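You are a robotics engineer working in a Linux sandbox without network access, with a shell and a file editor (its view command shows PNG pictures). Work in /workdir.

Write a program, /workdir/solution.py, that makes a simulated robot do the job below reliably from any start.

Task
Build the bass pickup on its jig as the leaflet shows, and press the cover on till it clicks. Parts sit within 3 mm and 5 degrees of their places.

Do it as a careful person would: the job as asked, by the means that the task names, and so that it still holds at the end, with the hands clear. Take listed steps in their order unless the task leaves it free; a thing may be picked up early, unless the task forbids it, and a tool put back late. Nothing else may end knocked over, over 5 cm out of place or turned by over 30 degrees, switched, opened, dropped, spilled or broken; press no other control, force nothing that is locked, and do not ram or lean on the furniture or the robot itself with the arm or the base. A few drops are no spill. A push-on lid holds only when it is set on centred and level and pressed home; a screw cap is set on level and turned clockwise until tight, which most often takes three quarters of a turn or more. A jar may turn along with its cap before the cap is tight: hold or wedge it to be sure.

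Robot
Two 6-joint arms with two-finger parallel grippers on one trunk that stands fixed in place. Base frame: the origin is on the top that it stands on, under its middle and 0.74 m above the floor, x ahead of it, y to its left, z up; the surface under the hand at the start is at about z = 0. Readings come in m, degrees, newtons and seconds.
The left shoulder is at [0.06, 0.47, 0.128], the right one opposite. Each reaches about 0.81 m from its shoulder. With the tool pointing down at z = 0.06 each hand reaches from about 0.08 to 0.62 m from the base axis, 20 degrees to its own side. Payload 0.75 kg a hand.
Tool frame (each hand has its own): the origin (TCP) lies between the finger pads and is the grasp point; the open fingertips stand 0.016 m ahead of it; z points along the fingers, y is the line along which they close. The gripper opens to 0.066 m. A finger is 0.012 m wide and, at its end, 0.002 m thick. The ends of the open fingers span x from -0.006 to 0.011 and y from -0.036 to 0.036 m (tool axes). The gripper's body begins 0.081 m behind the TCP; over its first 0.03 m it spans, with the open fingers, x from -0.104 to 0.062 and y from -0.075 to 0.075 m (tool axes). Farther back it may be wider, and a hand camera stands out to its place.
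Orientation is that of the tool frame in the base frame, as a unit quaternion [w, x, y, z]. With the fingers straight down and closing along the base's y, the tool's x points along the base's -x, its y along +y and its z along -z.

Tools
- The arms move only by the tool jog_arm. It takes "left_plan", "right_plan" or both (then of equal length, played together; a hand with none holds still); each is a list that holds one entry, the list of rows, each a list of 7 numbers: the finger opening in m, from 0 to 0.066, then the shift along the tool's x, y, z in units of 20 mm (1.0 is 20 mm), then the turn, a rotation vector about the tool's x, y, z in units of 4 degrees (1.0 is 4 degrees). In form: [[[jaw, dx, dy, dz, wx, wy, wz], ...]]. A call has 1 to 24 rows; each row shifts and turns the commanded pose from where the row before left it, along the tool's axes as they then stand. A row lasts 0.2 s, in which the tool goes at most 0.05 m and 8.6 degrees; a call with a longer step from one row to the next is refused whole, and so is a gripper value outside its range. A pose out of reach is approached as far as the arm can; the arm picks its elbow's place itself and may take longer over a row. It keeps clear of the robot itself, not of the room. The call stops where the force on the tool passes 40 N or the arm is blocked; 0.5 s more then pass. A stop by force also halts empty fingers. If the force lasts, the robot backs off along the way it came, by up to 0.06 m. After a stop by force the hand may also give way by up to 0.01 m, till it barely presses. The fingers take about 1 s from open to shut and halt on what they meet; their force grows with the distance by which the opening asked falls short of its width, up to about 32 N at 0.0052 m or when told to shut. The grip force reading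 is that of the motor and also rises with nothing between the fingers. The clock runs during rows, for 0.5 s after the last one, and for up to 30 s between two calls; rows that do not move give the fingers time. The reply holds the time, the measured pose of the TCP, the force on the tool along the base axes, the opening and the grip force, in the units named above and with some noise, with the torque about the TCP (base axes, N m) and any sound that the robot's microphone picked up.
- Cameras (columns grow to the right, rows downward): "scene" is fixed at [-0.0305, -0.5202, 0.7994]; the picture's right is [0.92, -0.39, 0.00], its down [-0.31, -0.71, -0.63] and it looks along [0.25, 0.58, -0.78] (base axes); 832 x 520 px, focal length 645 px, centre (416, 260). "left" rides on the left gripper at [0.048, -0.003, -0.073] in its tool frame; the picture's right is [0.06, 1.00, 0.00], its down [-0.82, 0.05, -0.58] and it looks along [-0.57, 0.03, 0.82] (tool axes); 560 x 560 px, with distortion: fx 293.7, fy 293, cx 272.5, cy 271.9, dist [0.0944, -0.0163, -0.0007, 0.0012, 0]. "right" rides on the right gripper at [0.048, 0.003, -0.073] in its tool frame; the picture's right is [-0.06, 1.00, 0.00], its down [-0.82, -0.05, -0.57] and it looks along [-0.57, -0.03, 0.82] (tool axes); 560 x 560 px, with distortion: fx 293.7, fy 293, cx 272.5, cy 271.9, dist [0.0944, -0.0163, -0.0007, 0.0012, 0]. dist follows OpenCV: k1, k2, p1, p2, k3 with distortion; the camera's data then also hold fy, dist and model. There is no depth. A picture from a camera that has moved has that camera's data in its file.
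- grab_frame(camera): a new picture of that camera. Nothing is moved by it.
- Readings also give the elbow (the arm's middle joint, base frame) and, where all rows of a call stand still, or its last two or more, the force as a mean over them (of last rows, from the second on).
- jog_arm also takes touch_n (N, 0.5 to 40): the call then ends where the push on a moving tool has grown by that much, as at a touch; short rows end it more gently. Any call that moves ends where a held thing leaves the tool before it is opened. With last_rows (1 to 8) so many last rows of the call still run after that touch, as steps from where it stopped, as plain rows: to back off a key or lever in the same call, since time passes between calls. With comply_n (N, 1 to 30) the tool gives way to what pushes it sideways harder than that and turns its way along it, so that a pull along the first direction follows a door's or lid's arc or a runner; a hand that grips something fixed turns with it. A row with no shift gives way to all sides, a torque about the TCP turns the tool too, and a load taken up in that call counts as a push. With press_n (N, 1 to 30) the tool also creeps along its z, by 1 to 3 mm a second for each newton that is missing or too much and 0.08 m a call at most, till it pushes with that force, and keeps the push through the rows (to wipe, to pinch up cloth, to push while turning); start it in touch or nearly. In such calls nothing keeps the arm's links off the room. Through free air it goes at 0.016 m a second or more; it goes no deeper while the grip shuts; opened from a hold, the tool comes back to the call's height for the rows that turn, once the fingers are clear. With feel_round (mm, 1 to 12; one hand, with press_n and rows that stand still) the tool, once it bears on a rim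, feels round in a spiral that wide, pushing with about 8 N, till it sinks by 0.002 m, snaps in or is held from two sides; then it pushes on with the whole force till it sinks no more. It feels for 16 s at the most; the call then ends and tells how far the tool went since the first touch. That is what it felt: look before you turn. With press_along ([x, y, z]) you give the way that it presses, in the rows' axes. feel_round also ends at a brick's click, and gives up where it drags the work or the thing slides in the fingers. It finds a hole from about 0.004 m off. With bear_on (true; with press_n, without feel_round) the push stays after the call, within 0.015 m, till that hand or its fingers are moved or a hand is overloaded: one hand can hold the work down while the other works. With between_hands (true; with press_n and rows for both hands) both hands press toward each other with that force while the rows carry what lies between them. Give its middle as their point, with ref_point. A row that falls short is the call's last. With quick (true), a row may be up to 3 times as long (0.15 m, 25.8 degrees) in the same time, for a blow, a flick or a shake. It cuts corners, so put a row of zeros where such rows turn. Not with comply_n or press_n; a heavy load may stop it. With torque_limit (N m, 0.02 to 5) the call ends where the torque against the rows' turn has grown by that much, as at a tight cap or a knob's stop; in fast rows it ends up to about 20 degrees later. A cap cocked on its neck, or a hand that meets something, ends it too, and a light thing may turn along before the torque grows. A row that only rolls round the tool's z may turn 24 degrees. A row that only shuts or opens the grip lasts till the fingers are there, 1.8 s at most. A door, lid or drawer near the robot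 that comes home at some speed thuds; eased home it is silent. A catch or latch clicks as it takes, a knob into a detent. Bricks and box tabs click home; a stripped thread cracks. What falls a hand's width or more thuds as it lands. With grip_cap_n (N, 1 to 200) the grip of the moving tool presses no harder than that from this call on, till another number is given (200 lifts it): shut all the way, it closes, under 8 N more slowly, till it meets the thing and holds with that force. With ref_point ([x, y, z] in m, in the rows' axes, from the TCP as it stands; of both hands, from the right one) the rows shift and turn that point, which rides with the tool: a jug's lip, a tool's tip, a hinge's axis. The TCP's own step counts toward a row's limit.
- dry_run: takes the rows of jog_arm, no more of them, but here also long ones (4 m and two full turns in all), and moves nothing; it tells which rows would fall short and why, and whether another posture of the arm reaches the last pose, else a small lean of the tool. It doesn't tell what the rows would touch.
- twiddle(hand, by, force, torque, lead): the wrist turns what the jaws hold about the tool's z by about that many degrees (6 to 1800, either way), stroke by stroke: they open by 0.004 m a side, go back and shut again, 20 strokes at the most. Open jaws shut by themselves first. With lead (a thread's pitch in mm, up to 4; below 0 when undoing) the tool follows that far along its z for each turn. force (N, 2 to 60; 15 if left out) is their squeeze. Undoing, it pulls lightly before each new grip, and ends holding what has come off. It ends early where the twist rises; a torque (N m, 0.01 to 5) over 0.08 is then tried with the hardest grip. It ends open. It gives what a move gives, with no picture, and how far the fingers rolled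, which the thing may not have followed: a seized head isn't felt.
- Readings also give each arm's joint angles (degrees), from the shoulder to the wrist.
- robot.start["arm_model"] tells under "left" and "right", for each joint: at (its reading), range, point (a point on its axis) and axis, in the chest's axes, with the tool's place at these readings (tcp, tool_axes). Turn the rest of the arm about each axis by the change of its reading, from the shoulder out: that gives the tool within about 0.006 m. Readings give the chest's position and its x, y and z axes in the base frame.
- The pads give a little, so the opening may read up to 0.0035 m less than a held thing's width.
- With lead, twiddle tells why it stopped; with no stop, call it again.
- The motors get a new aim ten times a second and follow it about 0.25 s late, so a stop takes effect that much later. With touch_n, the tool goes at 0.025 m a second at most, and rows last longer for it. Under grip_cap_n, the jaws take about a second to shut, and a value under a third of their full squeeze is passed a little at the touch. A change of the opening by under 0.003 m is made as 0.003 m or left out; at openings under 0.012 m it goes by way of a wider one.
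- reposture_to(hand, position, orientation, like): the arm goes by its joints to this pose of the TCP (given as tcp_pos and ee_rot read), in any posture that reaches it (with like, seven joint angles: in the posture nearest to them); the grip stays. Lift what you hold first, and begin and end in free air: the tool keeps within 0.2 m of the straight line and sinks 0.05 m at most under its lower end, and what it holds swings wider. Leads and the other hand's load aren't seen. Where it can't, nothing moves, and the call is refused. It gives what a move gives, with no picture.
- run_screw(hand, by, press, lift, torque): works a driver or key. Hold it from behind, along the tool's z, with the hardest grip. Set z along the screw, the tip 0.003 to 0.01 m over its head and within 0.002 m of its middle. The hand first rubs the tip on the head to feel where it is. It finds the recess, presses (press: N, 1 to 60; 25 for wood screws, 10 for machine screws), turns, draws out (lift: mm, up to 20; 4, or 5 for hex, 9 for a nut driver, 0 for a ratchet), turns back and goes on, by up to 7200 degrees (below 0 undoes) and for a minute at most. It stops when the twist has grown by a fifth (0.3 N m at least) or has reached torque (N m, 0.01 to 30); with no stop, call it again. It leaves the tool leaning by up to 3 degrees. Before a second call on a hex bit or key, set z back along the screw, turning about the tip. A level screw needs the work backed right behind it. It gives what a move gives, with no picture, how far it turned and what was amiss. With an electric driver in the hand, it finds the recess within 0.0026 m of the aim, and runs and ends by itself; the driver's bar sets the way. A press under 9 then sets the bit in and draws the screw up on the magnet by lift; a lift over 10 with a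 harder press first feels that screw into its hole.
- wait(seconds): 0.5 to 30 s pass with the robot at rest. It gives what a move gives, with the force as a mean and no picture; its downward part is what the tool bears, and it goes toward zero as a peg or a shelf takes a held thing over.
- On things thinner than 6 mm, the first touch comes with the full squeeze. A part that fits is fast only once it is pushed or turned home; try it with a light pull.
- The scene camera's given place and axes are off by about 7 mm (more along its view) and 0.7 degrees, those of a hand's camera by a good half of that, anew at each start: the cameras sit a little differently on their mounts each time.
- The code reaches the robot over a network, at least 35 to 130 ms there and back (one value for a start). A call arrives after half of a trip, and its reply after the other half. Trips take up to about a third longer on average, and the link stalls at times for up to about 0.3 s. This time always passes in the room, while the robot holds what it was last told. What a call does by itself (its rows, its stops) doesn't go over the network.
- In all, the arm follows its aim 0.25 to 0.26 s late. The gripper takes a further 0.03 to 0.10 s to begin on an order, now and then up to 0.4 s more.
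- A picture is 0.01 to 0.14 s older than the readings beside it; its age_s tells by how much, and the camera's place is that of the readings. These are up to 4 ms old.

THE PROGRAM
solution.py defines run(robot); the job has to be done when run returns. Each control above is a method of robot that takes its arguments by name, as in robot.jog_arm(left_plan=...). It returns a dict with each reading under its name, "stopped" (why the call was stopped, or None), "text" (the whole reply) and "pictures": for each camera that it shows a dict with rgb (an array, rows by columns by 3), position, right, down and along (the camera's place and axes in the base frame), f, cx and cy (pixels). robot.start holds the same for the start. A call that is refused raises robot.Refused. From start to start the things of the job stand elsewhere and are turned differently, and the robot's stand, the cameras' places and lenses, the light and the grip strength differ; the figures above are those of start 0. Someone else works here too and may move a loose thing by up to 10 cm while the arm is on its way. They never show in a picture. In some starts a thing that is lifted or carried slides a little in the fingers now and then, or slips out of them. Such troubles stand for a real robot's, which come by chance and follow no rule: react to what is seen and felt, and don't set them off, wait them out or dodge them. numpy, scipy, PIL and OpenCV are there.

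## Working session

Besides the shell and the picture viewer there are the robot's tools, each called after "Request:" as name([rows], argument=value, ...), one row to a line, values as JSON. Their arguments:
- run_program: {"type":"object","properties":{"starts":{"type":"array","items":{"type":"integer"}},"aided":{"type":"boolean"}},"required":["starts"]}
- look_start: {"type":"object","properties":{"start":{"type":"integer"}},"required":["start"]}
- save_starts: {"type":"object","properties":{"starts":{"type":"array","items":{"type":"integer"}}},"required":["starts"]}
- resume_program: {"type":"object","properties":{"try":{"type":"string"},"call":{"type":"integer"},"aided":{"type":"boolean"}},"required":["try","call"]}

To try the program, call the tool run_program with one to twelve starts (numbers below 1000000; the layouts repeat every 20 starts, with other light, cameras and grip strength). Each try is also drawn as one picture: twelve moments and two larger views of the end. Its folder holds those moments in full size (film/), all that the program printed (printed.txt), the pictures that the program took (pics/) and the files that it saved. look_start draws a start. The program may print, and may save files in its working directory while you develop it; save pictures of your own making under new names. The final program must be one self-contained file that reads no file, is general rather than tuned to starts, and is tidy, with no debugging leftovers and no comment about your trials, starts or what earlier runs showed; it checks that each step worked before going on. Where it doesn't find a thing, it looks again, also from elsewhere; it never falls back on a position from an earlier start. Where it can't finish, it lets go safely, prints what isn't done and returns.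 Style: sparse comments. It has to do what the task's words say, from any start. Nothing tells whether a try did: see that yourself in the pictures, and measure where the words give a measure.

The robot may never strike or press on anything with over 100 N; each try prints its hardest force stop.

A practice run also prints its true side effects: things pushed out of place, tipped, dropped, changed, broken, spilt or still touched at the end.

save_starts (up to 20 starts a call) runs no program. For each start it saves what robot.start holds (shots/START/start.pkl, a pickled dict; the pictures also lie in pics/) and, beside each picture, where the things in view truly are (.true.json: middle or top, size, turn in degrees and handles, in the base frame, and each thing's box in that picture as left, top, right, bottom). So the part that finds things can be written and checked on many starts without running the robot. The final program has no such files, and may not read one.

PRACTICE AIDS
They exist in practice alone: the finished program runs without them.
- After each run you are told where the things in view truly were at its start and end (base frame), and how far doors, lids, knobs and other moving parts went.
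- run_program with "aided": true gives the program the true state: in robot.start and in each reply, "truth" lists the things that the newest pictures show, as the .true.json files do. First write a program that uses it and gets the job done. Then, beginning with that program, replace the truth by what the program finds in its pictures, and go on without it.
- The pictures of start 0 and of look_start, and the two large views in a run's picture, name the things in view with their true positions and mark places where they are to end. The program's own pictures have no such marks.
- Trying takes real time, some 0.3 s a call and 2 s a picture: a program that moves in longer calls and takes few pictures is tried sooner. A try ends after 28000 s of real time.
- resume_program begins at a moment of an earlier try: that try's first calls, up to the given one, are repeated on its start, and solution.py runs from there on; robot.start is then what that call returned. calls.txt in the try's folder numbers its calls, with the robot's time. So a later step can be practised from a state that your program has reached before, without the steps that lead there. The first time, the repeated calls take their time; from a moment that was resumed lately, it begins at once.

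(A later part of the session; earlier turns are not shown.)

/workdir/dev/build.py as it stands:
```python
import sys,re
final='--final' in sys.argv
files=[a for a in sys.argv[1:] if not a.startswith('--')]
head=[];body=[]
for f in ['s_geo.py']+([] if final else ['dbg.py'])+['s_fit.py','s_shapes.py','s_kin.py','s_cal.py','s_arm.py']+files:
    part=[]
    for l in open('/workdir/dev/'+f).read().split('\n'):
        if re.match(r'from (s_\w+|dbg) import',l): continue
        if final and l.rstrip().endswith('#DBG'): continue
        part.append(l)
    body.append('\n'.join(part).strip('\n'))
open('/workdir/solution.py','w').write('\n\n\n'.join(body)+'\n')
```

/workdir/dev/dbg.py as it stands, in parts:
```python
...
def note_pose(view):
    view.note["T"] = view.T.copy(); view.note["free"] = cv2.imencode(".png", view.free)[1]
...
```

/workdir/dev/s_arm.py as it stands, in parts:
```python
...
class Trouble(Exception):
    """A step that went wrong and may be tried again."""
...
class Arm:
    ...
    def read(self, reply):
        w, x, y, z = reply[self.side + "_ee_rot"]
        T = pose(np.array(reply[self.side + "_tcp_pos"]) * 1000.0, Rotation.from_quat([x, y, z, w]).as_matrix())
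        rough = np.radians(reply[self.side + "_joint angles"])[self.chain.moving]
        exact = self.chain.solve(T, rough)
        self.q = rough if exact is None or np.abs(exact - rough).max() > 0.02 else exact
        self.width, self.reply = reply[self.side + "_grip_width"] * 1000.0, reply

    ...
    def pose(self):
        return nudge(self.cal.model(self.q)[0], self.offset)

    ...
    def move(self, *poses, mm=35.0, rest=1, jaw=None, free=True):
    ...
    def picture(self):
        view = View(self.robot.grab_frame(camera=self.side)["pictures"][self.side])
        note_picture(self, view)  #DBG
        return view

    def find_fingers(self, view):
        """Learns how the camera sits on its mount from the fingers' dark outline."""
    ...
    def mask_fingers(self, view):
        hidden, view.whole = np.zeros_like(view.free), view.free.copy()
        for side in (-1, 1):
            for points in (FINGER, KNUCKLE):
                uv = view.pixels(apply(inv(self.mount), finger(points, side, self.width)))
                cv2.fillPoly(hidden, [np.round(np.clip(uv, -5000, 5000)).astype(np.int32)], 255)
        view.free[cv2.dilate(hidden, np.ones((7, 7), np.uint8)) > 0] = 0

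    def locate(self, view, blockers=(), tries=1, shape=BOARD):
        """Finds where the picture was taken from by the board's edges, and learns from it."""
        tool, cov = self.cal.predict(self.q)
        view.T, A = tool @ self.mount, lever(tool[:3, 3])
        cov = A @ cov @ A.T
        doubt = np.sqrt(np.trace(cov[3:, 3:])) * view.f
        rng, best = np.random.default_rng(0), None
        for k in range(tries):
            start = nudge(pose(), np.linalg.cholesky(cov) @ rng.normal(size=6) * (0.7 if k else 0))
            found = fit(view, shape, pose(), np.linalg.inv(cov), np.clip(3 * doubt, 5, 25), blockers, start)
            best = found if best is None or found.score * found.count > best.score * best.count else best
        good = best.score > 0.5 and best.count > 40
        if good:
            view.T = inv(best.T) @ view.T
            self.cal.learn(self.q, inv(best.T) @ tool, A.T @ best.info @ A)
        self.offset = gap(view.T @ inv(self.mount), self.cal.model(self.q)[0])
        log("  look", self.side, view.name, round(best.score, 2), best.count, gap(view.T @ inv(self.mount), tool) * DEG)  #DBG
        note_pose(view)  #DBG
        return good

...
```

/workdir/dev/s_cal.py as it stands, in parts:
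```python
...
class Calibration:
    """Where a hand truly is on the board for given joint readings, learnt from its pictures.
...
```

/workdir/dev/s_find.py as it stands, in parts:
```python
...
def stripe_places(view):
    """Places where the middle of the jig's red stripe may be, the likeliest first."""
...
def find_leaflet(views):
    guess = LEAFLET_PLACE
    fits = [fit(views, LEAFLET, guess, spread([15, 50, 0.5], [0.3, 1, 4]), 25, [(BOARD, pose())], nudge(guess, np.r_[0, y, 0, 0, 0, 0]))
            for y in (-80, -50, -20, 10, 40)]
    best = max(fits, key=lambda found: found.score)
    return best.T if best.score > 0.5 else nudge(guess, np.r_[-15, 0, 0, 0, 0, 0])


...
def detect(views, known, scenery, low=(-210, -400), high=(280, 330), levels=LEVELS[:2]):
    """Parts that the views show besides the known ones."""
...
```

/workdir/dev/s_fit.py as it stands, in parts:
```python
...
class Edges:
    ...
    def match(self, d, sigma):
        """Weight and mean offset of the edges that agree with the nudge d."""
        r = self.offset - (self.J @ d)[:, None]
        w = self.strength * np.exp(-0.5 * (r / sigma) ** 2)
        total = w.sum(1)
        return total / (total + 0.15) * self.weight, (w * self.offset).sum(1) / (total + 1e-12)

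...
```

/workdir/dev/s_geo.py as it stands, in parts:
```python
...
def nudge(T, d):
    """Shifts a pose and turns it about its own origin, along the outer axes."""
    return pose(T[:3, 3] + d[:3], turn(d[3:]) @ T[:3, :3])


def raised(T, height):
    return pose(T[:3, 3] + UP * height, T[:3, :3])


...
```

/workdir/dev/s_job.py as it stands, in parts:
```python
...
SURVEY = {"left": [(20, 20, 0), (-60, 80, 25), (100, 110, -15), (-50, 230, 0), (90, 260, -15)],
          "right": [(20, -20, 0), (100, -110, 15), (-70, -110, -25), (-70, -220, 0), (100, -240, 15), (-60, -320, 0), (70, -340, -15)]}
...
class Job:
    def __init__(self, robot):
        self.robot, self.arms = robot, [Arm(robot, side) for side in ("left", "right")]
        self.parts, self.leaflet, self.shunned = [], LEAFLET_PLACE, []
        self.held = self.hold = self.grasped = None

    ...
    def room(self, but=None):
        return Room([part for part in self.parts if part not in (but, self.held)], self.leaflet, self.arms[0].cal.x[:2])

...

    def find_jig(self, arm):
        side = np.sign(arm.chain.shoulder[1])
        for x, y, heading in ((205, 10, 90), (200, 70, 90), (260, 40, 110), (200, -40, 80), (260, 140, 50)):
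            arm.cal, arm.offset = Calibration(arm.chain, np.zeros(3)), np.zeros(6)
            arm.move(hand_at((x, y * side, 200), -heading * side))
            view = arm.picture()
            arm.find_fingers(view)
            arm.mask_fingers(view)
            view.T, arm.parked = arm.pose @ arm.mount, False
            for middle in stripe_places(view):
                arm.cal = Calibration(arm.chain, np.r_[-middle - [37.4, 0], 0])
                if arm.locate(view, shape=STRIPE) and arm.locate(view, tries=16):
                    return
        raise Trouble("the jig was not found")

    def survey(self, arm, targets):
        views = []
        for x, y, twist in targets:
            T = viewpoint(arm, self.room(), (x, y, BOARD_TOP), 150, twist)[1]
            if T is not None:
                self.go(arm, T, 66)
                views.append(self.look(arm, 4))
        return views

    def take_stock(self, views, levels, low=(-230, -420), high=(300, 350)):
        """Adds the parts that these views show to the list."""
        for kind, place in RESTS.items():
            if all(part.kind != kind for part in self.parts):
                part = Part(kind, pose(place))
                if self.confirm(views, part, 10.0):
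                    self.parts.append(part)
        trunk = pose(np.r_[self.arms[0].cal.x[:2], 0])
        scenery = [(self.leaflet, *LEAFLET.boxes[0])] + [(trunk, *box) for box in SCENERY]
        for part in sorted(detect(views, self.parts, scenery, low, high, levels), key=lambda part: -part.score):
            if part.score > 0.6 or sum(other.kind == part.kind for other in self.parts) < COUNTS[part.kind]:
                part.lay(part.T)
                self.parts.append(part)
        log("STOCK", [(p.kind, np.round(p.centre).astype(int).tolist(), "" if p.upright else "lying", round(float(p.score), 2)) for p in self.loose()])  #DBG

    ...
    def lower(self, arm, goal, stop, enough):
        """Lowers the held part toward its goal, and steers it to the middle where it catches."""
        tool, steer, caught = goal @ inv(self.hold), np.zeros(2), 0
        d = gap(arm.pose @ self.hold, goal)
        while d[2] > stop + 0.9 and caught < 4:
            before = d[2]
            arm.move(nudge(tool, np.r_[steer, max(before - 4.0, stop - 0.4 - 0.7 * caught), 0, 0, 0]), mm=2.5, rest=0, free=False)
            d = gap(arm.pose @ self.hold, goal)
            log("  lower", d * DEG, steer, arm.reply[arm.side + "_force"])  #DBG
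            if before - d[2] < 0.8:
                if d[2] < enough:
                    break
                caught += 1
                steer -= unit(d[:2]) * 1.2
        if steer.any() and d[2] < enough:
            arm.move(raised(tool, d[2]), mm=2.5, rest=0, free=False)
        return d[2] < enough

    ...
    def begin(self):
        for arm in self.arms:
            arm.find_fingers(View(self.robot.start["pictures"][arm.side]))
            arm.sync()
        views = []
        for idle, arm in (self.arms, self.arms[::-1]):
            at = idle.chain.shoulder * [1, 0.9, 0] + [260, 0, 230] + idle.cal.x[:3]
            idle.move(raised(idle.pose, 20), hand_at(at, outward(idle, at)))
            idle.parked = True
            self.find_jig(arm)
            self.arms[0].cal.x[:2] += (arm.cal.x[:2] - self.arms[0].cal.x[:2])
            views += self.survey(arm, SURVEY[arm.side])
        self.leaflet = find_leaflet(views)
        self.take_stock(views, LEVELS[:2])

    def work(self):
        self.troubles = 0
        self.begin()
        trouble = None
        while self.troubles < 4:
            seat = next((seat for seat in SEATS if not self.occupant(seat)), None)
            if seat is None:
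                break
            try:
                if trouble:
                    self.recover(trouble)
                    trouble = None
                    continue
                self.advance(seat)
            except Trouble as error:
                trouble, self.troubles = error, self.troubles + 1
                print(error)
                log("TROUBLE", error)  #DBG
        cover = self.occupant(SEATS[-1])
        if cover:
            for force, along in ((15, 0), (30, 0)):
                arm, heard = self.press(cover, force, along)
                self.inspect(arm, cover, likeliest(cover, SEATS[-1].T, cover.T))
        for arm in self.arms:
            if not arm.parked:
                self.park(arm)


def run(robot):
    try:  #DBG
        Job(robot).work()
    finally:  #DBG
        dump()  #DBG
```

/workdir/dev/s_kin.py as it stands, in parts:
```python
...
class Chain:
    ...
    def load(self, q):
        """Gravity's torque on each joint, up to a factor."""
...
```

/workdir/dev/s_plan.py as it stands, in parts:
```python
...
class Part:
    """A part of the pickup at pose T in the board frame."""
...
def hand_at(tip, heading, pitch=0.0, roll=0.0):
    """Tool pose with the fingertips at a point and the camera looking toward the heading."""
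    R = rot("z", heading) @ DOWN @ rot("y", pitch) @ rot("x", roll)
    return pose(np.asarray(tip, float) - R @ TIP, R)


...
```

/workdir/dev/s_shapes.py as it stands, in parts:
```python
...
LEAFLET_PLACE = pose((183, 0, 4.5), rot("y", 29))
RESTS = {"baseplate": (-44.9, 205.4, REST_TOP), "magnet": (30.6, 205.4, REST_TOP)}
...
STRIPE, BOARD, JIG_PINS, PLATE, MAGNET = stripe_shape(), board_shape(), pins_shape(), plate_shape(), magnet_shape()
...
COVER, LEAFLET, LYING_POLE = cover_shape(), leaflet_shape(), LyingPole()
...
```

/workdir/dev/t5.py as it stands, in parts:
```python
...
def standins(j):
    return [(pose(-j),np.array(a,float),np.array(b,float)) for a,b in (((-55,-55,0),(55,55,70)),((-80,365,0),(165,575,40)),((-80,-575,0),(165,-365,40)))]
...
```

View /workdir/dev/a.png

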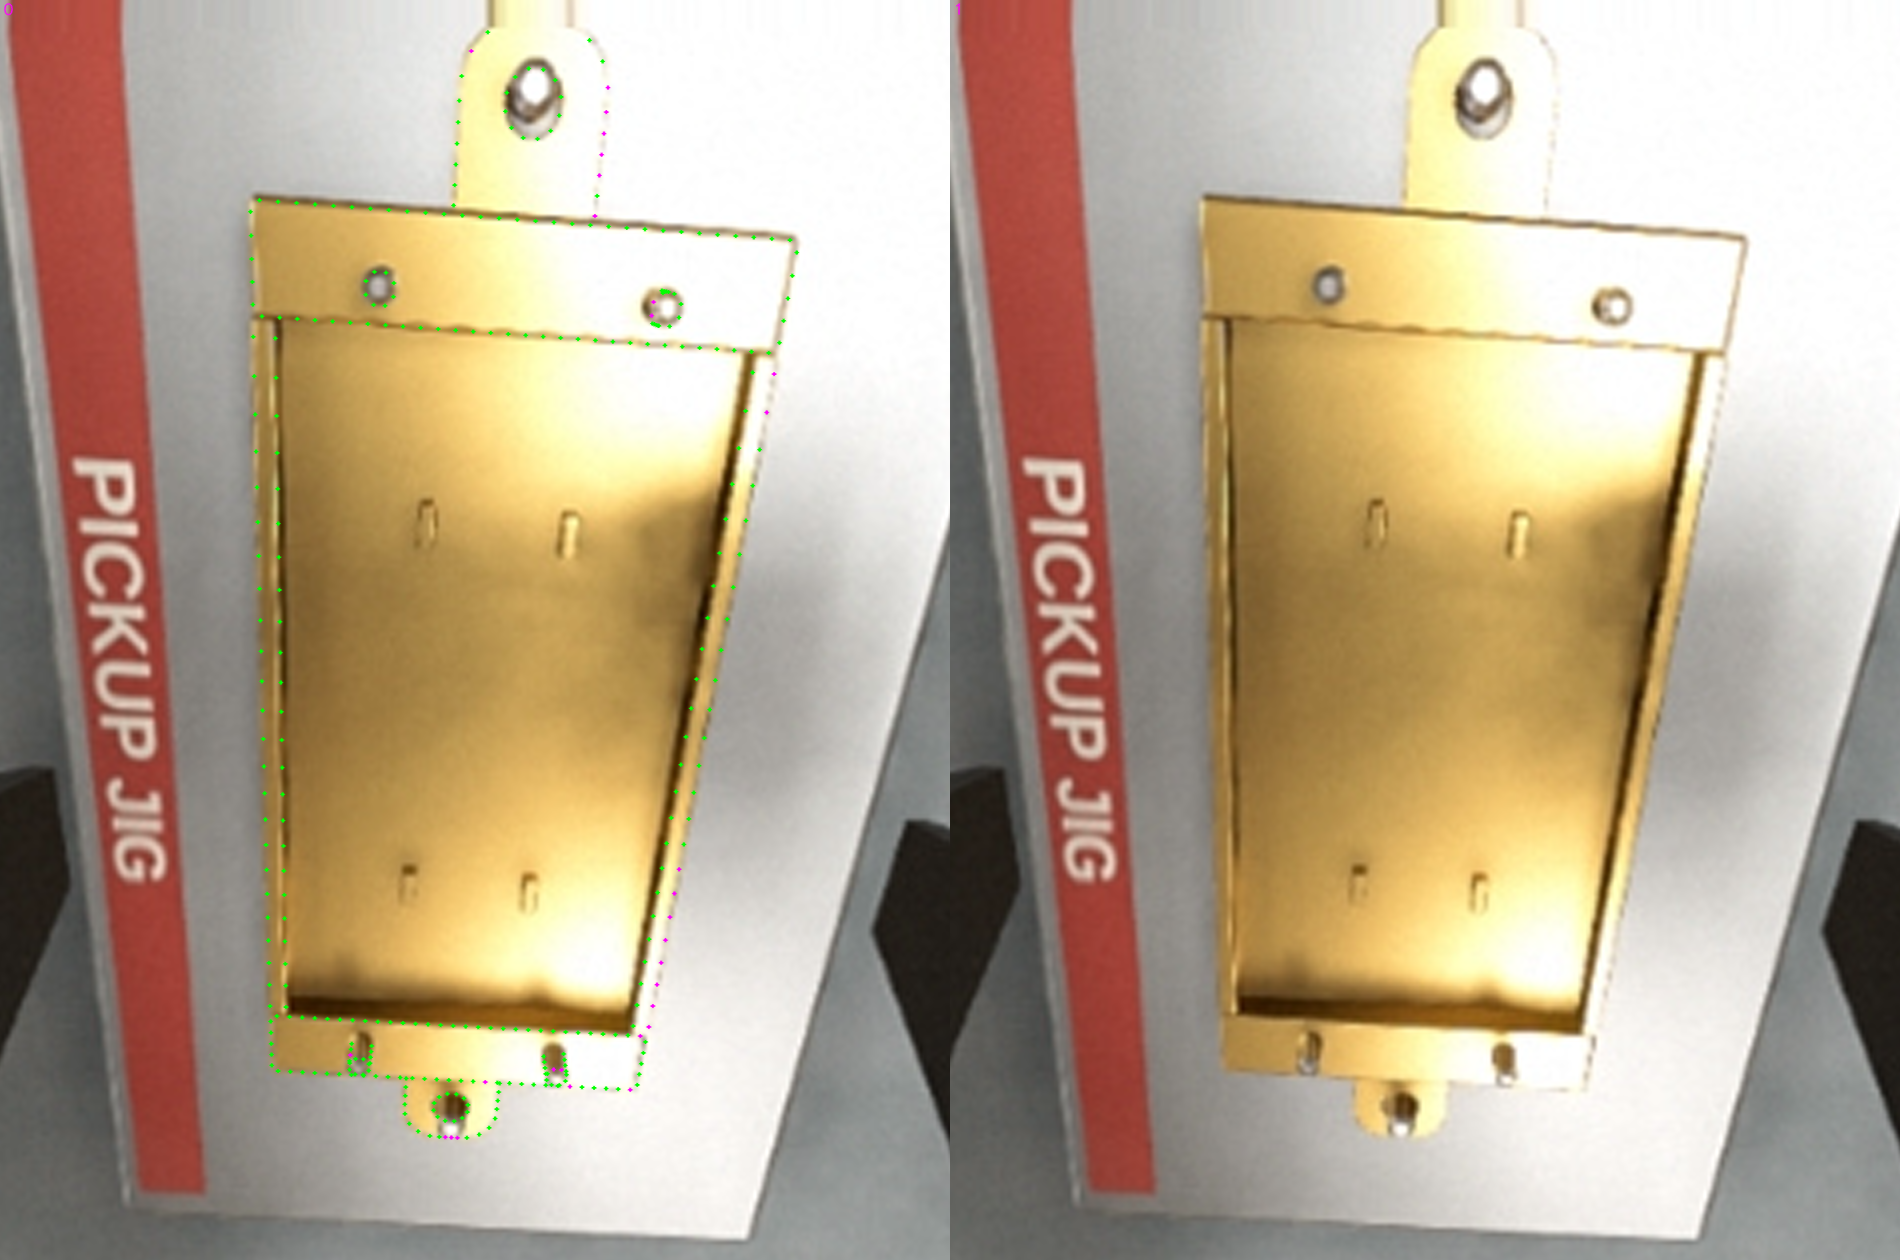

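```bash
cd /workdir/dev; python - <<'E'
s=open('s_arm.py').read()
s=s.replace('''"""Finds where the picture was taken from by the board's edges, and learns from it."""''','''"""Finds where the picture was taken from by the board's edges, and learns from it. Returns how well they match."""''')
s=s.replace("""        note_pose(view)  #DBG
        return good""","""        note_pose(view)  #DBG
        return best.score * good""")
open('s_arm.py','w').write(s)
s=open('s_job.py').read()
a=s.index("    def find_jig(self, arm):"); b=s.index("    def survey(self")
s=s[:a]+'''    def find_jig(self, arm):
        """Finds the board by the jig's red stripe, and returns views of the arm's side of it."""
        side = np.sign(arm.chain.shoulder[1])
        for x, y, heading in ((205, 10, 90), (200, 70, 90), (260, 40, 110), (200, -40, 80), (260, 140, 50)):
            arm.cal, arm.offset, arm.parked = Calibration(arm.chain, np.zeros(3)), np.zeros(6), False
            arm.move(raised(arm.pose, 20), hand_at((x, y * side, 200), -heading * side))
            view, best = arm.picture(), (0.65, None, None)
            arm.find_fingers(view)
            arm.mask_fingers(view)
            view.T = arm.pose @ arm.mount
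            for middle in stripe_places(view):
                arm.cal = Calibration(arm.chain, np.r_[-middle - [37.4, 0], 0])
                score = arm.locate(view, shape=STRIPE) and arm.locate(view, tries=16)
                best = max(best, (score, arm.cal, arm.offset), key=lambda option: option[0])
                if score > 0.8:
                    break
            if best[1]:
                _, arm.cal, arm.offset = best
                self.trunk = arm.cal.x[:2].copy()
                views = self.survey(arm, SURVEY[arm.side][:2])
                if all(view.located > 0.6 for view in views):
                    return views + self.survey(arm, SURVEY[arm.side][2:])
        raise Trouble("the jig was not found")

'''+s[b:]
s=s.replace("self.leaflet, self.arms[0].cal.x[:2])","self.leaflet, self.trunk)").replace("pose(np.r_[self.arms[0].cal.x[:2], 0])","pose(np.r_[self.trunk, 0])")
s=s.replace("""            self.find_jig(arm)
            self.arms[0].cal.x[:2] += (arm.cal.x[:2] - self.arms[0].cal.x[:2])
            views += self.survey(arm, SURVEY[arm.side])
""","""            views += self.find_jig(arm)
""")
s=s.replace("self.parts, self.leaflet, self.shunned = [], LEAFLET_PLACE, []","self.parts, self.leaflet, self.trunk, self.shunned = [], LEAFLET_PLACE, None, []")
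s=s.replace("""            before = d[2]
            arm.move(nudge(tool, np.r_[steer, max(before - 4.0, stop - 0.4 - 0.7 * caught), 0, 0, 0]), mm=2.5, rest=0, free=False)""","""            before, level = d[2], max(d[2] - (3.0 if caught else 4.5), stop - 0.4 - 0.7 * caught)
            arm.move(nudge(tool, np.r_[steer, level, 0, 0, 0]), mm=2.5, rest=0, free=False)""")
s=s.replace("""            if before - d[2] < 0.8:
                if d[2] < enough:
                    break
                caught += 1""","""            if before - d[2] < 0.8 and d[2] < enough:
                break
            if d[2] >= enough and (before - d[2] < 0.8 or d[2] - level > 2.2):
                caught += 1""")
s=s.replace("caught < 4:","caught < 5:").replace("self.troubles < 4","self.troubles < 3")
open('s_job.py','w').write(s)
E
python build.py s_plan.py s_find.py s_job.py; cat > t12.py <<'E'
from t5 import *
import cProfile
V,T,j=load('15_22'); L=find_leaflet(V)
known=[Part(k,pose(RESTS[k])) for k in RESTS]
for p in known: p.score=.9
cProfile.run("F=detect(V,known,[(L,*LEAFLET.boxes[0])]+standins(j))",'/tmp/prof')
import pstats; pstats.Stats('/tmp/prof').sort_stats('cumtime').print_stats(18)
E
python t12.py | cut -c1-150
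```

```text
Sat Dec 26 04:05:37 2026    /tmp/prof

         510707 function calls (510301 primitive calls) in 16.013 seconds

   Ordered by: cumulative time
   List reduced from 263 to 18 due to restriction <18>

   ncalls  tottime  percall  cumtime  percall filename:lineno(function)
        1    0.000    0.000   16.013   16.013 {built-in method builtins.exec}
        1    0.001    0.001   16.013   16.013 <string>:1(<module>)
        1    0.016    0.016   16.011   16.011 /workdir/dev/s_find.py:158(detect)
        8    1.430    0.179    8.138    1.017 /workdir/dev/s_find.py:44(__init__)
        8    0.018    0.002    5.862    0.733 /workdir/dev/s_find.py:77(peaks)
      194    0.244    0.001    5.551    0.029 /workdir/dev/s_find.py:65(scores)
      388    5.212    0.013    5.212    0.013 {filter2D}
    20582    3.656    0.000    3.656    0.000 {method 'reduce' of 'numpy.ufunc' objects}
      448    0.283    0.001    2.336    0.005 /workdir/dev/s_find.py:59(<genexpr>)
     5328    0.013    0.000    2.103    0.000 {method 'sum' of 'numpy.ndarray' objects}
       18    0.001    0.000    1.213    0.067 /workdir/dev/s_find.py:123(measure)
       28    0.001    0.000    1.110    0.040 /workdir/dev/s_find.py:125(attempt)
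       28    0.032    0.001    1.110    0.040 /workdir/dev/s_fit.py:173(fit)
     1241    0.009    0.000    1.046    0.001 /workdir/dev/s_fit.py:108(sample)
     1241    1.031    0.001    1.031    0.001 {remap}
      328    0.125    0.000    0.926    0.003 /workdir/dev/s_fit.py:120(__init__)
     3436    0.852    0.000    0.852    0.000 /workdir/dev/s_fit.py:94(pixels)
```

Request:
run_program(starts=[0])

```text
start 0: the program ran to its end; ended at 567 s after 452 calls; force stops 0; side effects: none; picture: runs/018_start0/film.png
truly, at the start (base frame, m): pickup baseplate middle [0.206, 0.21, 0.027], turned -90.0 degrees; bar magnet middle [0.281, 0.21, 0.023], turned -90.0 degrees; pickup coil middle [0.376, -0.058, 0.019], turned 179.0 degrees; pickup coil middle [0.378, 0.072, 0.019], turned 77.0 degrees; pole piece middle [0.122, -0.152, 0.01], turned -111.0 degrees; pole piece middle [0.163, -0.157, 0.023], turned 128.0 degrees; pole piece middle [0.268, 0.121, 0.023], turned -24.0 degrees; pole piece middle [0.151, -0.263, 0.01], turned 145.0 degrees; pole piece middle [0.141, 0.128, 0.01], turned -85.0 degrees; pole piece middle [0.137, -0.205, 0.01], turned -171.0 degrees; pole piece middle [0.277, -0.137, 0.023], turned 17.0 degrees; pole piece middle [0.144, -0.237, 0.01], turned 33.0 degrees; pickup cover middle [0.345, -0.233, 0.023], turned -2.0 degrees; pickup jig middle [0.251, 0.005, 0.026], turned -90.0 degrees; pickup work board middle [0.276, 0.005, 0.011], turned -90.0 degrees; bass pickup leaflet middle [0.537, 0.02, 0.133], turned -89.0 degrees
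truly, at the end (base frame, m): pickup baseplate middle [0.251, 0.006, 0.037], turned -90.0 degrees; pickup coil middle [0.263, 0.006, 0.044], turned -90.0 degrees; pickup coil middle [0.24, 0.006, 0.044], turned 90.0 degrees; pole piece middle [0.263, 0.016, 0.043], turned 166.0 degrees; pole piece middle [0.262, -0.004, 0.043], turned 135.0 degrees; pole piece middle [0.239, 0.015, 0.043], turned -27.0 degrees; pole piece middle [0.239, -0.003, 0.043], turned -147.0 degrees; pole piece middle [0.211, 0.05, 0.041], turned -127.0 degrees; pole piece middle [0.263, 0.034, 0.043], turned 180.0 degrees; pole piece middle [0.262, -0.023, 0.043], turned 44.0 degrees; pole piece middle [0.239, -0.022, 0.043], turned 101.0 degrees; pickup cover middle [0.251, 0.006, 0.042], turned 90.0 degrees; flannel middle [0.365, 0.433, 0.02], its own corners [[0.36, 0.536, 0.001], [0.299, 0.426, 0.002], [0.37, 0.309, 0.014], [0.435, 0.53, 0.001]], 30% lying open; sanding block middle [0.626, -0.445, 0.015], turned -15.0 degrees; tall glass middle [0.615, -0.623, 0.075], turned -90.0 degrees
```

```bash
cd /workdir; cut -c1-170 runs/018_start0/dbg.txt | grep -v "  look\|settle" | sed -n 5,400p
```

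```text
  48.9   see baseplate 0.79 505 [ 0.14 -0.25 -0.2  -0.03  0.08  0.02]
  48.9   see magnet 0.88 285 [-0.32 -0.55  0.37  0.31  0.03  0.33]
  48.9 STOCK [('baseplate', [-45, 205, 24], '', 0.79), ('magnet', [30, 205, 24], '', 0.88), ('coil', [126, -63, 19], '', 0.94), ('coil', [128, 68, 19], '', 0.93), ('cover
  48.9 PLAN 0 baseplate [-44.75 205.16  24.25] left 0.12 to [ 0.  0. 31.] hold [ -0.   0. -90.]
  67.5   see baseplate 0.85 349 [-0.07  0.38  0.27 -0.11  0.02  0.  ]
  69.8   see baseplate 0.83 343 [ 0.02  0.09  0.19  0.04 -0.05 -0.  ]
  74.2   grip baseplate 44.20 [-0.17 -0.1  -0.74]
  78.6   held baseplate 0.78 0.78 316 [ 0.42  0.09  0.11 -0.26 -0.05 -0.28]
  79.7   held baseplate 0.75 0.75 314 [ 0.44  0.07  0.15  0.07 -0.11 -0.19]
  86.7   lower [ 0.7   0.12  4.42 -0.08 -0.11  0.08] [0. 0.] [0.3, -0.3, 0.6]
  87.7   lower [ 0.7  -0.4   0.52 -0.16 -0.18  0.07] [0. 0.] [0.7, -0.4, 0.9]
  87.7   held baseplate 0.76 0.76 308 [ 0.57  0.03  0.    0.25  0.01 -0.13]
  87.7   before release [ 0.58 -0.03  0.79 -0.02  0.01 -0.09]
  92.1   inspect [0.8 0.8 0.8] [0.86 1.04 1.12]
  92.1   inspect baseplate 0.80 343 [0.59 0.04 0.86 0.15 0.54 0.04]
  92.1 PLAN 1 magnet [ 30.28 204.84  23.77] left 0.22 to [ 0.   0.  32.9] hold [ -0.   0. -90.]
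  95.5   see magnet 0.80 104 [ 0.24  0.92  0.16 -0.09 -0.   -0.5 ]
  98.5   see magnet 0.81 104 [ 0.02 -0.05  0.03 -0.09  0.   -0.05]
 102.7   grip magnet 9.80 [-0.33  0.34 -0.46]
 108.3   held magnet 0.97 0.97 71 [ 0.22  0.    0.07  0.29 -0.2  -0.06]
 109.4   held magnet 0.94 0.94 71 [ 0.22  0.02  0.02  0.1   0.   -0.04]
 109.4   bearer 0.78 208 [0.54 0.04 0.74 0.21 0.48 0.01]
 111.7   lower [-0.57  0.95  2.1  -0.13 -0.   -0.22] [0. 0.] [0.5, -2.0, 3.6]
 112.7   lower [-0.5   0.78  2.09 -0.05  0.08 -0.05] [0. 0.] [-2.0, 6.0, 1.6]
 112.7   held magnet 0.89 0.89 73 [ 0.54 -0.03  0.16  0.98 -1.15  0.08]
 112.7   before release [-0.62  1.22  1.97 -1.27  0.94 -0.12]
 117.6   inspect [0.88 0.93] [0.04 2.51]
 117.6   inspect magnet 0.88 104 [-0.51  0.07  0.04  1.28 -0.26  0.03]
 117.6 PLAN 2 coil [127.67  67.53  19.44] left 0.27 to [-11.53   0.    37.65] hold [ 0.  0. 90.]
 120.0   see coil 0.99 232 [-0.18  0.02  0.09 -0.16  0.05 -0.1 ]
 122.8   see coil 0.98 232 [ 0.07 -0.07 -0.08 -0.12  0.07 -0.04]
 131.5   grip coil 20.50 [-0.32 -0.87 -1.02]
 136.5   held coil 0.87 0.87 202 [ 0.02 -0.12  0.44  0.92  0.08 -0.09]
 137.6   held coil 0.87 0.87 202 [-0.02 -0.01  0.41  0.38 -0.05 -0.06]
 137.6   bearer 0.80 130 [ 0.43  0.24  0.71  0.18  0.53 -0.11]
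 140.0   lower [-0.61  0.48  3.27 -0.23  0.06 -0.1 ] [0. 0.] [0.8, -1.7, 0.6]
 140.9   lower [-0.2   0.53  0.56  0.17 -0.01 -0.02] [0. 0.] [-1.4, 6.2, -0.7]
 140.9   held coil 0.91 0.91 202 [-0.   -0.17  0.48  1.04  0.1  -0.08]
 140.9   before release [-0.3   0.72  0.33  0.32  0.65 -0.02]
 145.8   inspect [0.94 0.94 0.94] [-0.32 -0.16 -0.06]
 145.8   inspect coil 0.94 232 [-0.08  0.69 -0.32 -0.18 -0.39 -0.04]
 145.8 PLAN 3 coil [125.75 -63.11  19.16] right 3.65 to [11.53  0.   37.65] hold [  3.14   3.14 -89.96]
 156.1   see coil 0.97 232 [-0.35 -0.27  0.99 -0.   -0.27 -0.07]
 158.8   see coil 0.97 223 [-0.21  0.06  0.46 -0.02 -0.01 -0.02]
 161.2   grip coil 20.60 [ 0.51 -0.   -0.23]
 170.1   held coil 0.90 0.90 192 [-0.22  0.01 -0.09 -1.   -0.69  0.02]
 171.2   held coil 0.92 0.92 192 [-0.22 -0.03 -0.08 -0.79 -0.75  0.03]
 171.2   bearer 0.65 5 [ 0.66  0.03  0.83  0.14  0.54 -0.64]
 177.8   lower [ 0.31  0.51  6.14  0.38  0.08 -0.09] [0. 0.] [0.2, 0.5, 1.9]
 178.8   held coil 0.92 0.92 192 [-0.2  -0.02 -0.11 -0.83 -0.7   0.04]
 178.8   bearer 0.40 9 [0.59 0.04 0.86 0.15 0.54 0.04]
 182.1   lower [ 1.78 -0.15  6.78  0.15 -0.36 -0.03] [0. 0.] [0.4, 1.6, 0.7]
 183.1   lower [-0.02 -0.82  6.63 -0.03  0.12 -0.03] [0. 0.] [-2.0, -4.3, 0.3]
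 184.1   lower [0.95 1.29 6.39 0.22 0.04 0.05] [0.03 1.2 ] [-2.6, -7.2, -1.4]
 185.0   held coil 0.91 0.91 192 [-0.22 -0.02 -0.08 -0.87 -0.74  0.04]
 185.0   bearer 0.25 12 [0.59 0.04 0.86 0.15 0.54 0.04]
 192.4   lower [-0.74 -0.27  5.06 -0.1   0.29 -0.13] [0. 0.] [0.1, -2.1, 0.1]
 192.4   held coil 0.92 0.92 192 [-0.19  0.05 -0.15 -1.16 -0.64  0.07]
 192.4   before release [-0.79 -0.32  4.99 -0.23  0.56 -0.14]
 197.5   inspect [0.93 0.93 0.93] [-0.19 -0.06  0.04]
 197.5   inspect coil 0.93 232 [-0.06  0.56 -0.19 -0.07 -1.18 -0.25]
 197.5 PLAN 4 pole [  26.46 -142.13   23.04] right 0.29 to [ 11.53 -28.5   32.9 ] hold [ 0.  0. 30.]
 202.5   see pole 0.63 44 [-0.12 -0.04 -0.04 -0.01  0.02  0.01]
 205.2   see pole 0.68 44 [ 0.27  0.   -0.04 -0.03  0.03  0.02]
 209.1   grip pole 8.00 [ 0.41 -0.57  0.26]
 212.9   held pole 0.66 0.66 82 [-0.28 -0.24  0.1   0.62  0.62  0.  ]
 214.1   held pole 0.68 0.68 82 [-0.27 -0.1   0.15  0.12  0.67  0.  ]
 214.1   bearer 0.94 62 [ 0.42  0.19  0.6  -0.04 -1.17 -0.14]
 218.9   lower [-0.03 -0.5  13.28 -0.2   0.14  0.02] [0. 0.] [-1.3, -2.8, 0.2]
 220.0   lower [ 0.05 -0.19  9.88  0.02  0.    0.  ] [0. 0.] [0.5, 1.3, 1.2]
 220.9   lower [-0.09 -0.61  8.78 -0.04  0.1   0.  ] [0. 0.] [0.4, -0.2, 1.6]
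 220.9   held pole 0.63 0.63 82 [ 0.41 -0.56  0.11  1.59  2.43  0.  ]
 220.9   before release [-0.15 -1.56  8.64 -2.39 -0.37 -0.08]
 226.1   inspect [0.66 0.66 0.61 0.62 0.3  0.22 0.24] [-0.4   1.14  3.02  4.12  8.1  10.37 17.25]
 226.1   inspect pole 0.66 44 [ 0.03 -0.09 -0.4  -0.01  0.09  0.  ]
 226.1 PLAN 5 pole [ -88.26 -162.11   22.83] right 0.29 to [11.53 -9.5  32.9 ] hold [ 0.  0. 45.]
 230.1   see pole 0.63 44 [ 0.46  0.04 -0.03 -0.02  0.02 -0.01]
 232.8   see pole 0.69 44 [ 0.04  0.2  -0.07 -0.03  0.04 -0.01]
 235.7   grip pole 7.90 [-1.02  0.4  -0.34]
 240.9   held pole 0.72 0.72 82 [ 0.12  0.04  0.08 -0.29  0.73 -0.  ]
 242.2   held pole 0.68 0.68 82 [ 0.1  -0.07  0.07  0.01  0.55 -0.  ]
 242.2   bearer 0.92 89 [ 0.54  0.07  0.54 -0.04 -1.15 -0.32]
 246.0   lower [-0.46 -0.14 12.96  0.15 -0.11 -0.13] [0. 0.] [0.2, 1.9, 1.5]
 246.9   lower [-0.55 -0.87  8.87 -0.39  0.09 -0.14] [0. 0.] [-0.6, -1.7, 1.2]
 246.9   held pole 0.65 0.65 82 [ 0.06  0.05  0.15 -0.33  0.39  0.  ]
 246.9   before release [-0.89 -0.77  8.43 -0.11  0.29 -0.04]
 252.3   inspect [0.87 0.66 0.6  0.18 0.09 0.23 0.25] [-1.71 -0.03  1.88  7.42  9.62 14.65 16.35]
 252.3   inspect pole 0.87 20 [-0.35 -0.26 -1.71  0.71 -1.4   0.  ]
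 252.3 PLAN 6 pole [-129.02 -157.64   10.01] right 1.02 to [11.53  9.5  32.9 ] hold [ 10.6    4.39 134.66]
 256.9   see pole 0.68 44 [ 0.22  0.8  -0.06 -0.03 -0.02 -0.  ]
 259.6   see pole 0.75 44 [-0.01 -0.12 -0.08 -0.03 -0.04 -0.  ]
 263.3   grip pole 7.90 [ 0.22  0.25 -0.04]
 269.1   held pole 0.76 0.76 82 [ 0.22 -0.05  0.09  0.04  0.52 -0.  ]
 270.3   held pole 0.71 0.71 82 [ 0.12 -0.25  0.11  0.68  0.3  -0.03]
 270.3   bearer 0.63 121 [-0.05  0.39  0.28 -0.04 -1.09 -0.39]
 274.7   lower [-0.1   0.89 17.16  0.21  0.01 -0.11] [0. 0.] [0.3, 0.8, -0.7]
 276.3   lower [ 0.38  1.49 17.07  0.43 -0.13 -0.11] [0. 0.] [-0.4, 0.2, 8.3]
 277.6   lower [ 0.13  1.26 17.17  0.37 -0.03 -0.11] [-0.3  -1.16] [1.4, 2.3, 2.4]
 278.6   lower [-0.34 -1.81 14.45  0.2  -0.03  0.29] [-0.42 -2.36] [2.9, 7.4, -0.7]
 280.6   lower [-0.17 -1.96 11.04  0.05  0.04 -0.13] [-0.42 -2.36] [-0.8, 0.5, 1.5]
 281.3   lower [-0.29 -2.03  9.34 -0.11  0.07 -0.14] [-0.42 -2.36] [0.1, -1.5, 0.7]
 282.3   lower [-0.12 -1.95  7.14  0.05  0.    0.17] [-0.42 -2.36] [2.4, 4.2, -0.3]
 283.5   held pole 0.66 0.66 82 [ 0.44  0.05  0.08 -0.27  1.24  0.01]
 283.5   before release [-0.26 -0.9   7.57 -0.34  1.41 -0.24]
 288.7   inspect [0.79 0.78 0.78 0.29 0.13 0.22 0.21] [ 0.05  1.1   2.22  5.74 10.92 14.33 15.67]
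 288.7   inspect pole 0.79 44 [-0.04 -0.03  0.05  0.13 -0.18  0.  ]
 288.7 PLAN 7 pole [-114.   -210.68    9.89] right 0.29 to [11.53 28.5  32.9 ] hold [ 0.  0. 45.]
 293.2   see pole 0.64 44 [ 0.17  0.55 -0.04 -0.02  0.02 -0.01]
 295.9   see pole 0.72 44 [ 0.05  0.05 -0.03 -0.02  0.02 -0.01]
 300.4   grip pole 8.00 [-0.44  0.48 -0.29]
 307.0   held pole 0.60 0.60 82 [-0.74 -0.26 -0.01  0.65  0.92  0.  ]
 308.3   held pole 0.63 0.63 82 [-0.71  0.05  0.04 -0.37  0.97 -0.  ]
 308.3   bearer 0.81 93 [ 0.14 -0.46  0.53 -0.08 -1.17  0.09]
 311.6   lower [-0.18 -0.56 14.28  0.    0.01  0.08] [0. 0.] [1.1, 3.8, 0.0]
 313.2   lower [-0.06  0.36  9.09  0.    0.01 -0.1 ] [0. 0.] [-0.7, -4.1, -0.7]
 313.2   held pole 0.60 0.60 82 [-1.35 -0.04  0.    0.01 -0.79  0.  ]
 313.2   before release [ 0.45  1.06  9.73  1.76 -0.88 -0.13]
 318.4   inspect [0.72 0.71 0.62 0.58 0.3  0.26 0.38] [-0.04  1.61  3.26  4.89  8.98 12.56 17.12]
 318.4   inspect pole 0.72 44 [-0.13 -0.25 -0.04  0.94 -0.61  0.  ]
 318.4 PLAN 8 pole [-106.94 -242.61    9.82] right 0.36 to [-11.53 -28.5   32.9 ] hold [ 0.  0. 30.]
 323.8   see pole 0.64 44 [ 0.2   0.48 -0.02 -0.01  0.01 -0.01]
 326.6   see pole 0.66 44 [ 0.21  0.18 -0.   -0.01  0.01 -0.  ]
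 329.3   grip pole 8.00 [-0.02 -0.48 -0.62]
 336.9   held pole 0.65 0.65 82 [-0.89 -0.07 -0.06  0.15  0.55  0.  ]
 338.1   held pole 0.62 0.62 82 [-0.86  0.06 -0.08 -0.3   0.64 -0.  ]
 338.1   bearer 0.92 92 [-0.06 -0.44  0.47 -0.12 -0.4  -0.13]
 343.1   lower [ 0.58  1.45 16.11  0.39 -0.09 -0.16] [0. 0.] [0.4, 0.4, 0.8]
 344.1   lower [ 0.55  1.12 14.51  0.32 -0.01 -0.08] [0. 0.] [0.5, 0.6, 4.6]
 345.4   lower [-0.37 -0.69 10.7   0.25  0.07  0.07] [-0.53 -1.08] [3.0, 6.8, -0.5]
 347.0   lower [-0.3  -0.71  7.79  0.39 -0.1  -0.52] [-0.53 -1.08] [1.2, -1.3, 1.4]
 348.4   held pole 0.59 0.59 82 [ 0.01 -0.02 -0.07 -0.04  2.94 -0.01]
 348.4   before release [-0.3  -1.11  8.05 -2.23  0.47 -0.15]
 353.6   inspect [0.67 0.68 0.73 0.7  0.46 0.13 0.2 ] [-0.42  1.25  2.73  4.34  6.83 12.18 17.37]
 353.6   inspect pole 0.67 44 [-0.07 -0.26 -0.42  0.81 -0.31 -0.  ]
 353.6 PLAN 9 pole [ -99.82 -268.53    9.8 ] right 0.58 to [-11.53  -9.5   32.9 ] hold [0. 0. 0.]
 358.2   see pole 0.67 44 [ 0.4   0.36 -0.    0.    0.01 -0.  ]
 360.9   see pole 0.74 44 [ 0.   -0.01  0.01 -0.    0.01 -0.  ]
 364.8   grip pole 8.00 [ 0.01 -0.11  0.5 ]
 371.0   held pole 0.64 0.64 82 [ 0.48 -0.29  0.02  0.91 -0.1  -0.  ]
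 372.3   held pole 0.61 0.61 82 [ 0.5  -0.34  0.02  1.11 -0.04 -0.  ]
 372.3   bearer 0.96 101 [-0.2  -0.86  0.37 -0.11 -0.4   0.1 ]
 377.1   lower [ 0.88  1.13 17.23  0.31 -0.17  0.07] [0. 0.] [0.4, -1.1, 4.6]
 378.0   lower [ 1.05  1.11 17.12  0.29 -0.33  0.07] [0. 0.] [1.4, 2.3, 10.2]
 379.4   lower [ 0.9   1.19 17.13  0.63 -0.2  -0.1 ] [-0.82 -0.87] [2.3, 6.9, 4.9]
 380.2   lower [-0.07 -0.61 14.63  0.39 -0.1  -0.27] [-1.55 -1.83] [2.7, 6.8, 0.8]
 381.8   lower [-0.06 -0.72 10.71  0.53 -0.28 -0.21] [-1.55 -1.83] [2.8, 4.8, 1.7]
 382.5   lower [-0.05 -0.72 10.51  0.53 -0.28 -0.22] [-1.55 -1.83] [0.7, -0.6, 0.9]
 383.5   lower [-0.14 -0.76  9.23  0.23 -0.09 -0.12] [-1.46 -0.63] [-1.9, -6.4, -0.8]
 384.7   lower [-0.59  0.35  8.63  0.46 -0.19 -0.13] [-1.46 -0.63] [0.9, 1.5, 2.6]
 386.0   held pole 0.54 0.54 82 [ 0.41 -0.5   0.13  1.58 -0.39 -0.01]
 386.0   before release [-0.29  0.23  7.9   0.22 -0.62  0.16]
 391.0   inspect [0.69 0.67 0.63 0.58 0.51 0.16 0.12] [-0.84  1.4   3.27  5.18  6.89 11.79 16.47]
 391.0   inspect pole 0.69 44 [-0.05 -0.18 -0.84  0.36 -0.42 -0.  ]
 391.0 PLAN 10 pole [ 17.3  116.79  23.01] left 0.53 to [-11.53   9.5   32.9 ] hold [ -0.   0. -60.]
 399.8   see pole 0.62 44 [ 0.02 -0.15 -0.04  0.02  0.02  0.  ]
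 402.5   see pole 0.69 44 [ 0.12 -0.15 -0.07  0.03  0.04  0.01]
 405.4   grip pole 8.00 [-0.28  0.92  0.18]
 410.2   held pole 0.71 0.71 81 [ 0.01  0.23  0.05 -0.31  0.63 -0.  ]
 411.5   held pole 0.72 0.72 81 [-0.18  0.11  0.1   0.09  0.08 -0.  ]
 411.5   bearer 0.90 106 [-0.52 -0.24  0.45 -0.13 -0.41 -0.03]
 415.6   lower [-0.35  0.13 14.54 -0.17  0.05 -0.03] [0. 0.] [0.6, -0.4, 2.5]
 416.6   lower [-0.27  0.25  9.73 -0.17  0.05 -0.04] [0. 0.] [0.5, -0.4, 1.4]
 417.4   lower [-0.3   0.51  6.41  0.15  0.1  -0.05] [0. 0.] [-0.5, 4.6, 0.7]
 417.4   held pole 0.66 0.66 81 [-0.03  0.24  0.07 -0.3   0.35 -0.  ]
 417.4   before release [-0.09  0.46  6.1   0.46 -0.15 -0.13]
 422.6   inspect [0.65 0.66 0.53 0.55 0.37 0.17 0.25] [-0.38  0.76  3.6   4.81  7.81 11.59 16.93]
 422.6   inspect pole 0.65 44 [-0.12  0.1  -0.38 -0.3  -0.48  0.  ]
 422.6 PLAN 11 pole [-109.75  123.55   10.02] left 0.40 to [-11.53  28.5   32.9 ] hold [ -0.   0. -45.]
 426.0   see pole 0.65 44 [ 0.07 -0.1  -0.04  0.02  0.02  0.02]
 428.8   see pole 0.69 44 [ 0.01 -0.03 -0.04  0.02  0.02  0.02]
 432.6   grip pole 8.00 [-0.87  0.09 -0.83]
 438.0   held pole 0.69 0.69 81 [ 1.2   0.21 -0.03 -0.25  0.79 -0.  ]
 439.3   held pole 0.71 0.71 81 [1.14 0.12 0.02 0.03 0.5  0.  ]
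 439.3   bearer 0.97 58 [-0.56  0.4   0.43 -0.16 -0.42  0.09]
 441.7   lower [ 0.16  0.05 15.71 -0.09  0.04  0.1 ] [0. 0.] [-1.3, 1.9, 1.5]
 442.7   lower [ 0.04 -0.04 11.3  -0.09  0.05  0.08] [0. 0.] [1.0, -0.4, 1.4]
 443.7   lower [-0.08  0.27  7.59 -0.09  0.05  0.07] [0. 0.] [0.0, -0.1, 0.8]
 443.7   held pole 0.65 0.74 81 [-5.42  0.52  6.68 -1.05 -8.19  0.05]
 443.7   before release [ 3.84 -5.15  1.13 -7.12 -5.27  0.09]
 446.4   held pole 0.68 0.68 81 [ 0.22  0.07 -0.01 -0.27  0.78 -0.01]
 446.4   bearer 0.60 45 [ 0.01  0.61  0.44 -0.17 -0.41  0.36]
 453.2   lower [-0.09  0.12 14.97 -0.03 -0.05 -0.01] [0. 0.] [-1.6, 1.5, 4.8]
 454.2   lower [ 0.07 -0.16 14.89 -0.34 -0.15  0.05] [0. 0.] [1.6, -2.4, 11.7]
 455.0   lower [ 0.15 -0.39 14.92 -0.56 -0.29  0.04] [-0.46  1.11] [1.7, -4.5, 9.6]
 455.8   lower [-0.28 -0.35 14.92 -0.66 -0.23  0.05] [-0.88  2.23] [2.0, -5.5, 8.6]
 456.7   lower [-0.39 -0.14 14.92 -0.66 -0.22 -0.11] [-0.12  3.16] [1.5, -4.1, 8.0]
 457.5   lower [-0.38  0.06 14.82 -0.67 -0.21 -0.36] [1.01 3.58] [2.0, -6.7, 8.3]
 458.5   held pole 0.64 0.64 81 [ 0.62  0.15  0.01 -0.61  1.94 -0.03]
 458.5   bearer 0.58 45 [ 0.05  0.25  0.47 -0.16 -0.41  0.53]
 463.6   lower [ 0.43 -0.95 15.09 -0.45 -0.24  0.06] [0. 0.] [0.6, 0.4, 3.1]
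 464.6   lower [ 0.63 -1.15 14.89 -0.45 -0.24  0.06] [0. 0.] [1.5, -2.8, 9.1]
 465.6   lower [ 0.65 -1.24 14.9  -0.6  -0.28  0.06] [-0.57  1.05] [3.3, -7.0, 7.8]
 466.5   lower [ 0.35 -0.94 15.   -0.6  -0.28  0.06] [-1.13  2.12] [3.6, -7.9, 4.3]
 467.6   lower [-0.84  0.77 15.32 -0.61 -0.28  0.06] [-1.56  3.24] [4.5, -8.5, 2.4]
 469.0   lower [-1.34  1.79 15.38 -0.24 -0.09  0.06] [-0.67  2.43] [-1.8, 2.7, 2.8]
 470.0   held pole 0.66 0.66 81 [ 0.38  0.09 -0.02 -0.37  1.32 -0.02]
 470.0   bearer 0.57 43 [-0.05  0.49  0.47 -0.16 -0.41  0.53]
 477.1   lower [-0.55 -0.75 14.99 -0.29  0.05 -0.21] [0. 0.] [1.0, -0.7, 3.6]
 478.1   lower [-0.36 -0.93 14.7  -0.24 -0.11 -0.07] [0. 0.] [-1.4, -0.2, 7.3]
 479.0   lower [-0.45 -1.05 14.58 -0.28  0.04 -0.06] [0.44 1.12] [-0.2, -2.8, 7.7]
 480.2   lower [-0.56 -0.78 14.81 -0.51 -0.09 -0.42] [0.91 2.22] [1.4, -4.9, 0.5]
 481.3   lower [-0.26  0.03 14.71 -0.51 -0.09 -0.42] [1.61 3.19] [1.5, -6.3, 5.6]
 482.3   lower [-0.1   0.19 14.83 -0.56 -0.19 -0.43] [2.81 3.06] [-2.6, 1.3, 6.3]
 483.3   held pole 0.67 0.67 81 [ 0.45  0.1   0.02 -0.45  1.66 -0.02]
 483.3   bearer 0.61 52 [-0.1   0.71  0.47 -0.18 -0.42  0.76]
 488.6   lower [-0.31 -0.99 14.89 -0.26 -0.    0.  ] [0. 0.] [-1.1, 2.6, 1.5]
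 489.6   lower [-0.06 -1.57 14.61 -0.57 -0.09  0.01] [0. 0.] [0.4, -2.2, 11.0]
 490.5   lower [-0.87  0.27 10.27 -0.2   0.1   0.09] [0.05 1.2 ] [0.6, -0.3, 1.2]
 491.7   lower [-0.62  0.03  9.38 -0.26 -0.01  0.14] [0.05 1.2 ] [-0.4, 0.2, 4.6]
 492.5   lower [-0.62 -0.07  9.28 -0.26 -0.01  0.14] [0.05 1.2 ] [1.1, -0.9, 8.5]
 493.9   held pole 0.65 0.65 81 [ 0.43  0.06  0.03 -0.29  1.32 -0.02]
 493.9   before release [ 0.18 -0.71  9.29 -0.41 -0.14  0.05]
 499.3   inspect [0.57 0.58 0.59 0.59 0.58 0.24 0.25] [-0.76  2.21  4.13  5.95  7.82 13.21 15.13]
 499.3   inspect pole 0.57 44 [-0.05  0.36 -0.76 -1.26 -0.06 -0.  ]
 499.3 PLAN 12 cover [  94.49 -238.13   22.93] right 0.48 to [ 0.   0.  32.5] hold [ -0.   0. -90.]
 507.0   see cover 0.90 270 [-0.37  0.13  0.6   0.09 -0.1  -0.23]
 509.1   see cover 0.87 270 [-0.    0.02  0.05 -0.01  0.08  0.05]
 512.4   grip cover 49.90 [-1.03 -0.01  0.11]
 520.1   held cover 0.35 0.88 251 [-0.58 -0.14  5.2   0.47  0.5   0.18]
 521.5   held cover 0.89 0.89 251 [ 0.04 -0.01 -0.1  -0.08  0.11  0.03]
 521.5   bearer 0.80 32 [ 0.18 -0.3   0.91  0.12  0.54 -0.17]
 525.7   lower [ 0.1  -0.85 14.46 -0.06  0.24 -0.06] [0. 0.] [0.7, 4.7, 0.7]
 527.2   lower [ 0.6   0.24 10.76  0.27 -0.07 -0.08] [0. 0.] [0.7, 0.3, 1.6]
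 528.3   lower [ 0.43  0.48  5.27  0.1   0.08 -0.09] [0. 0.] [0.7, -0.1, 1.4]
 529.5   lower [ 0.15 -0.21  1.46  0.1   0.08 -0.1 ] [0. 0.] [0.6, 2.6, 2.0]
 530.3   lower [ 0.15 -0.1   0.96  0.1   0.08 -0.1 ] [0. 0.] [0.4, -0.9, 2.1]
 530.3   held cover 0.81 0.81 251 [-0.04  0.02 -0.16 -0.13 -0.08 -0.01]
 530.3   before release [-0.1  -0.13  0.94  0.36  0.15 -0.07]
 535.0   inspect [0.78 0.78 0.78 0.49 0.5  0.41 0.4 ] [ 0.78  0.83  0.89  5.31  8.05 12.35 12.92]
 535.0   inspect cover 0.78 232 [-0.1   0.01  0.78 -0.15 -0.12 -0.1 ]
 544.7   press [ 1.39  1.62  0.67  1.16 -0.59 -0.06] [-0.8, -2.4, 15.0]
 549.9   inspect [0.78 0.77 0.77 0.77 0.44 0.47 0.39] [ 1.63  1.67  1.71  1.77  7.23 10.02 15.11]
 549.9   inspect cover 0.78 229 [-0.01  0.18  1.63 -0.12  0.11 -0.49]
 557.7    reply: [('heard', 'snap')]
 557.7   press [ 1.03  2.33 -0.26  1.6  -0.71  0.2 ] [-4.2, -12.6, 31.5]
 562.8   inspect [0.82 0.82 0.81 0.8  0.47 0.48 0.39] [ 0.47  0.52  0.58  0.64  9.18  9.26 14.96]
 562.8   inspect cover 0.82 205 [ 0.16  0.66  0.47 -0.17  0.36 -0.43]
```

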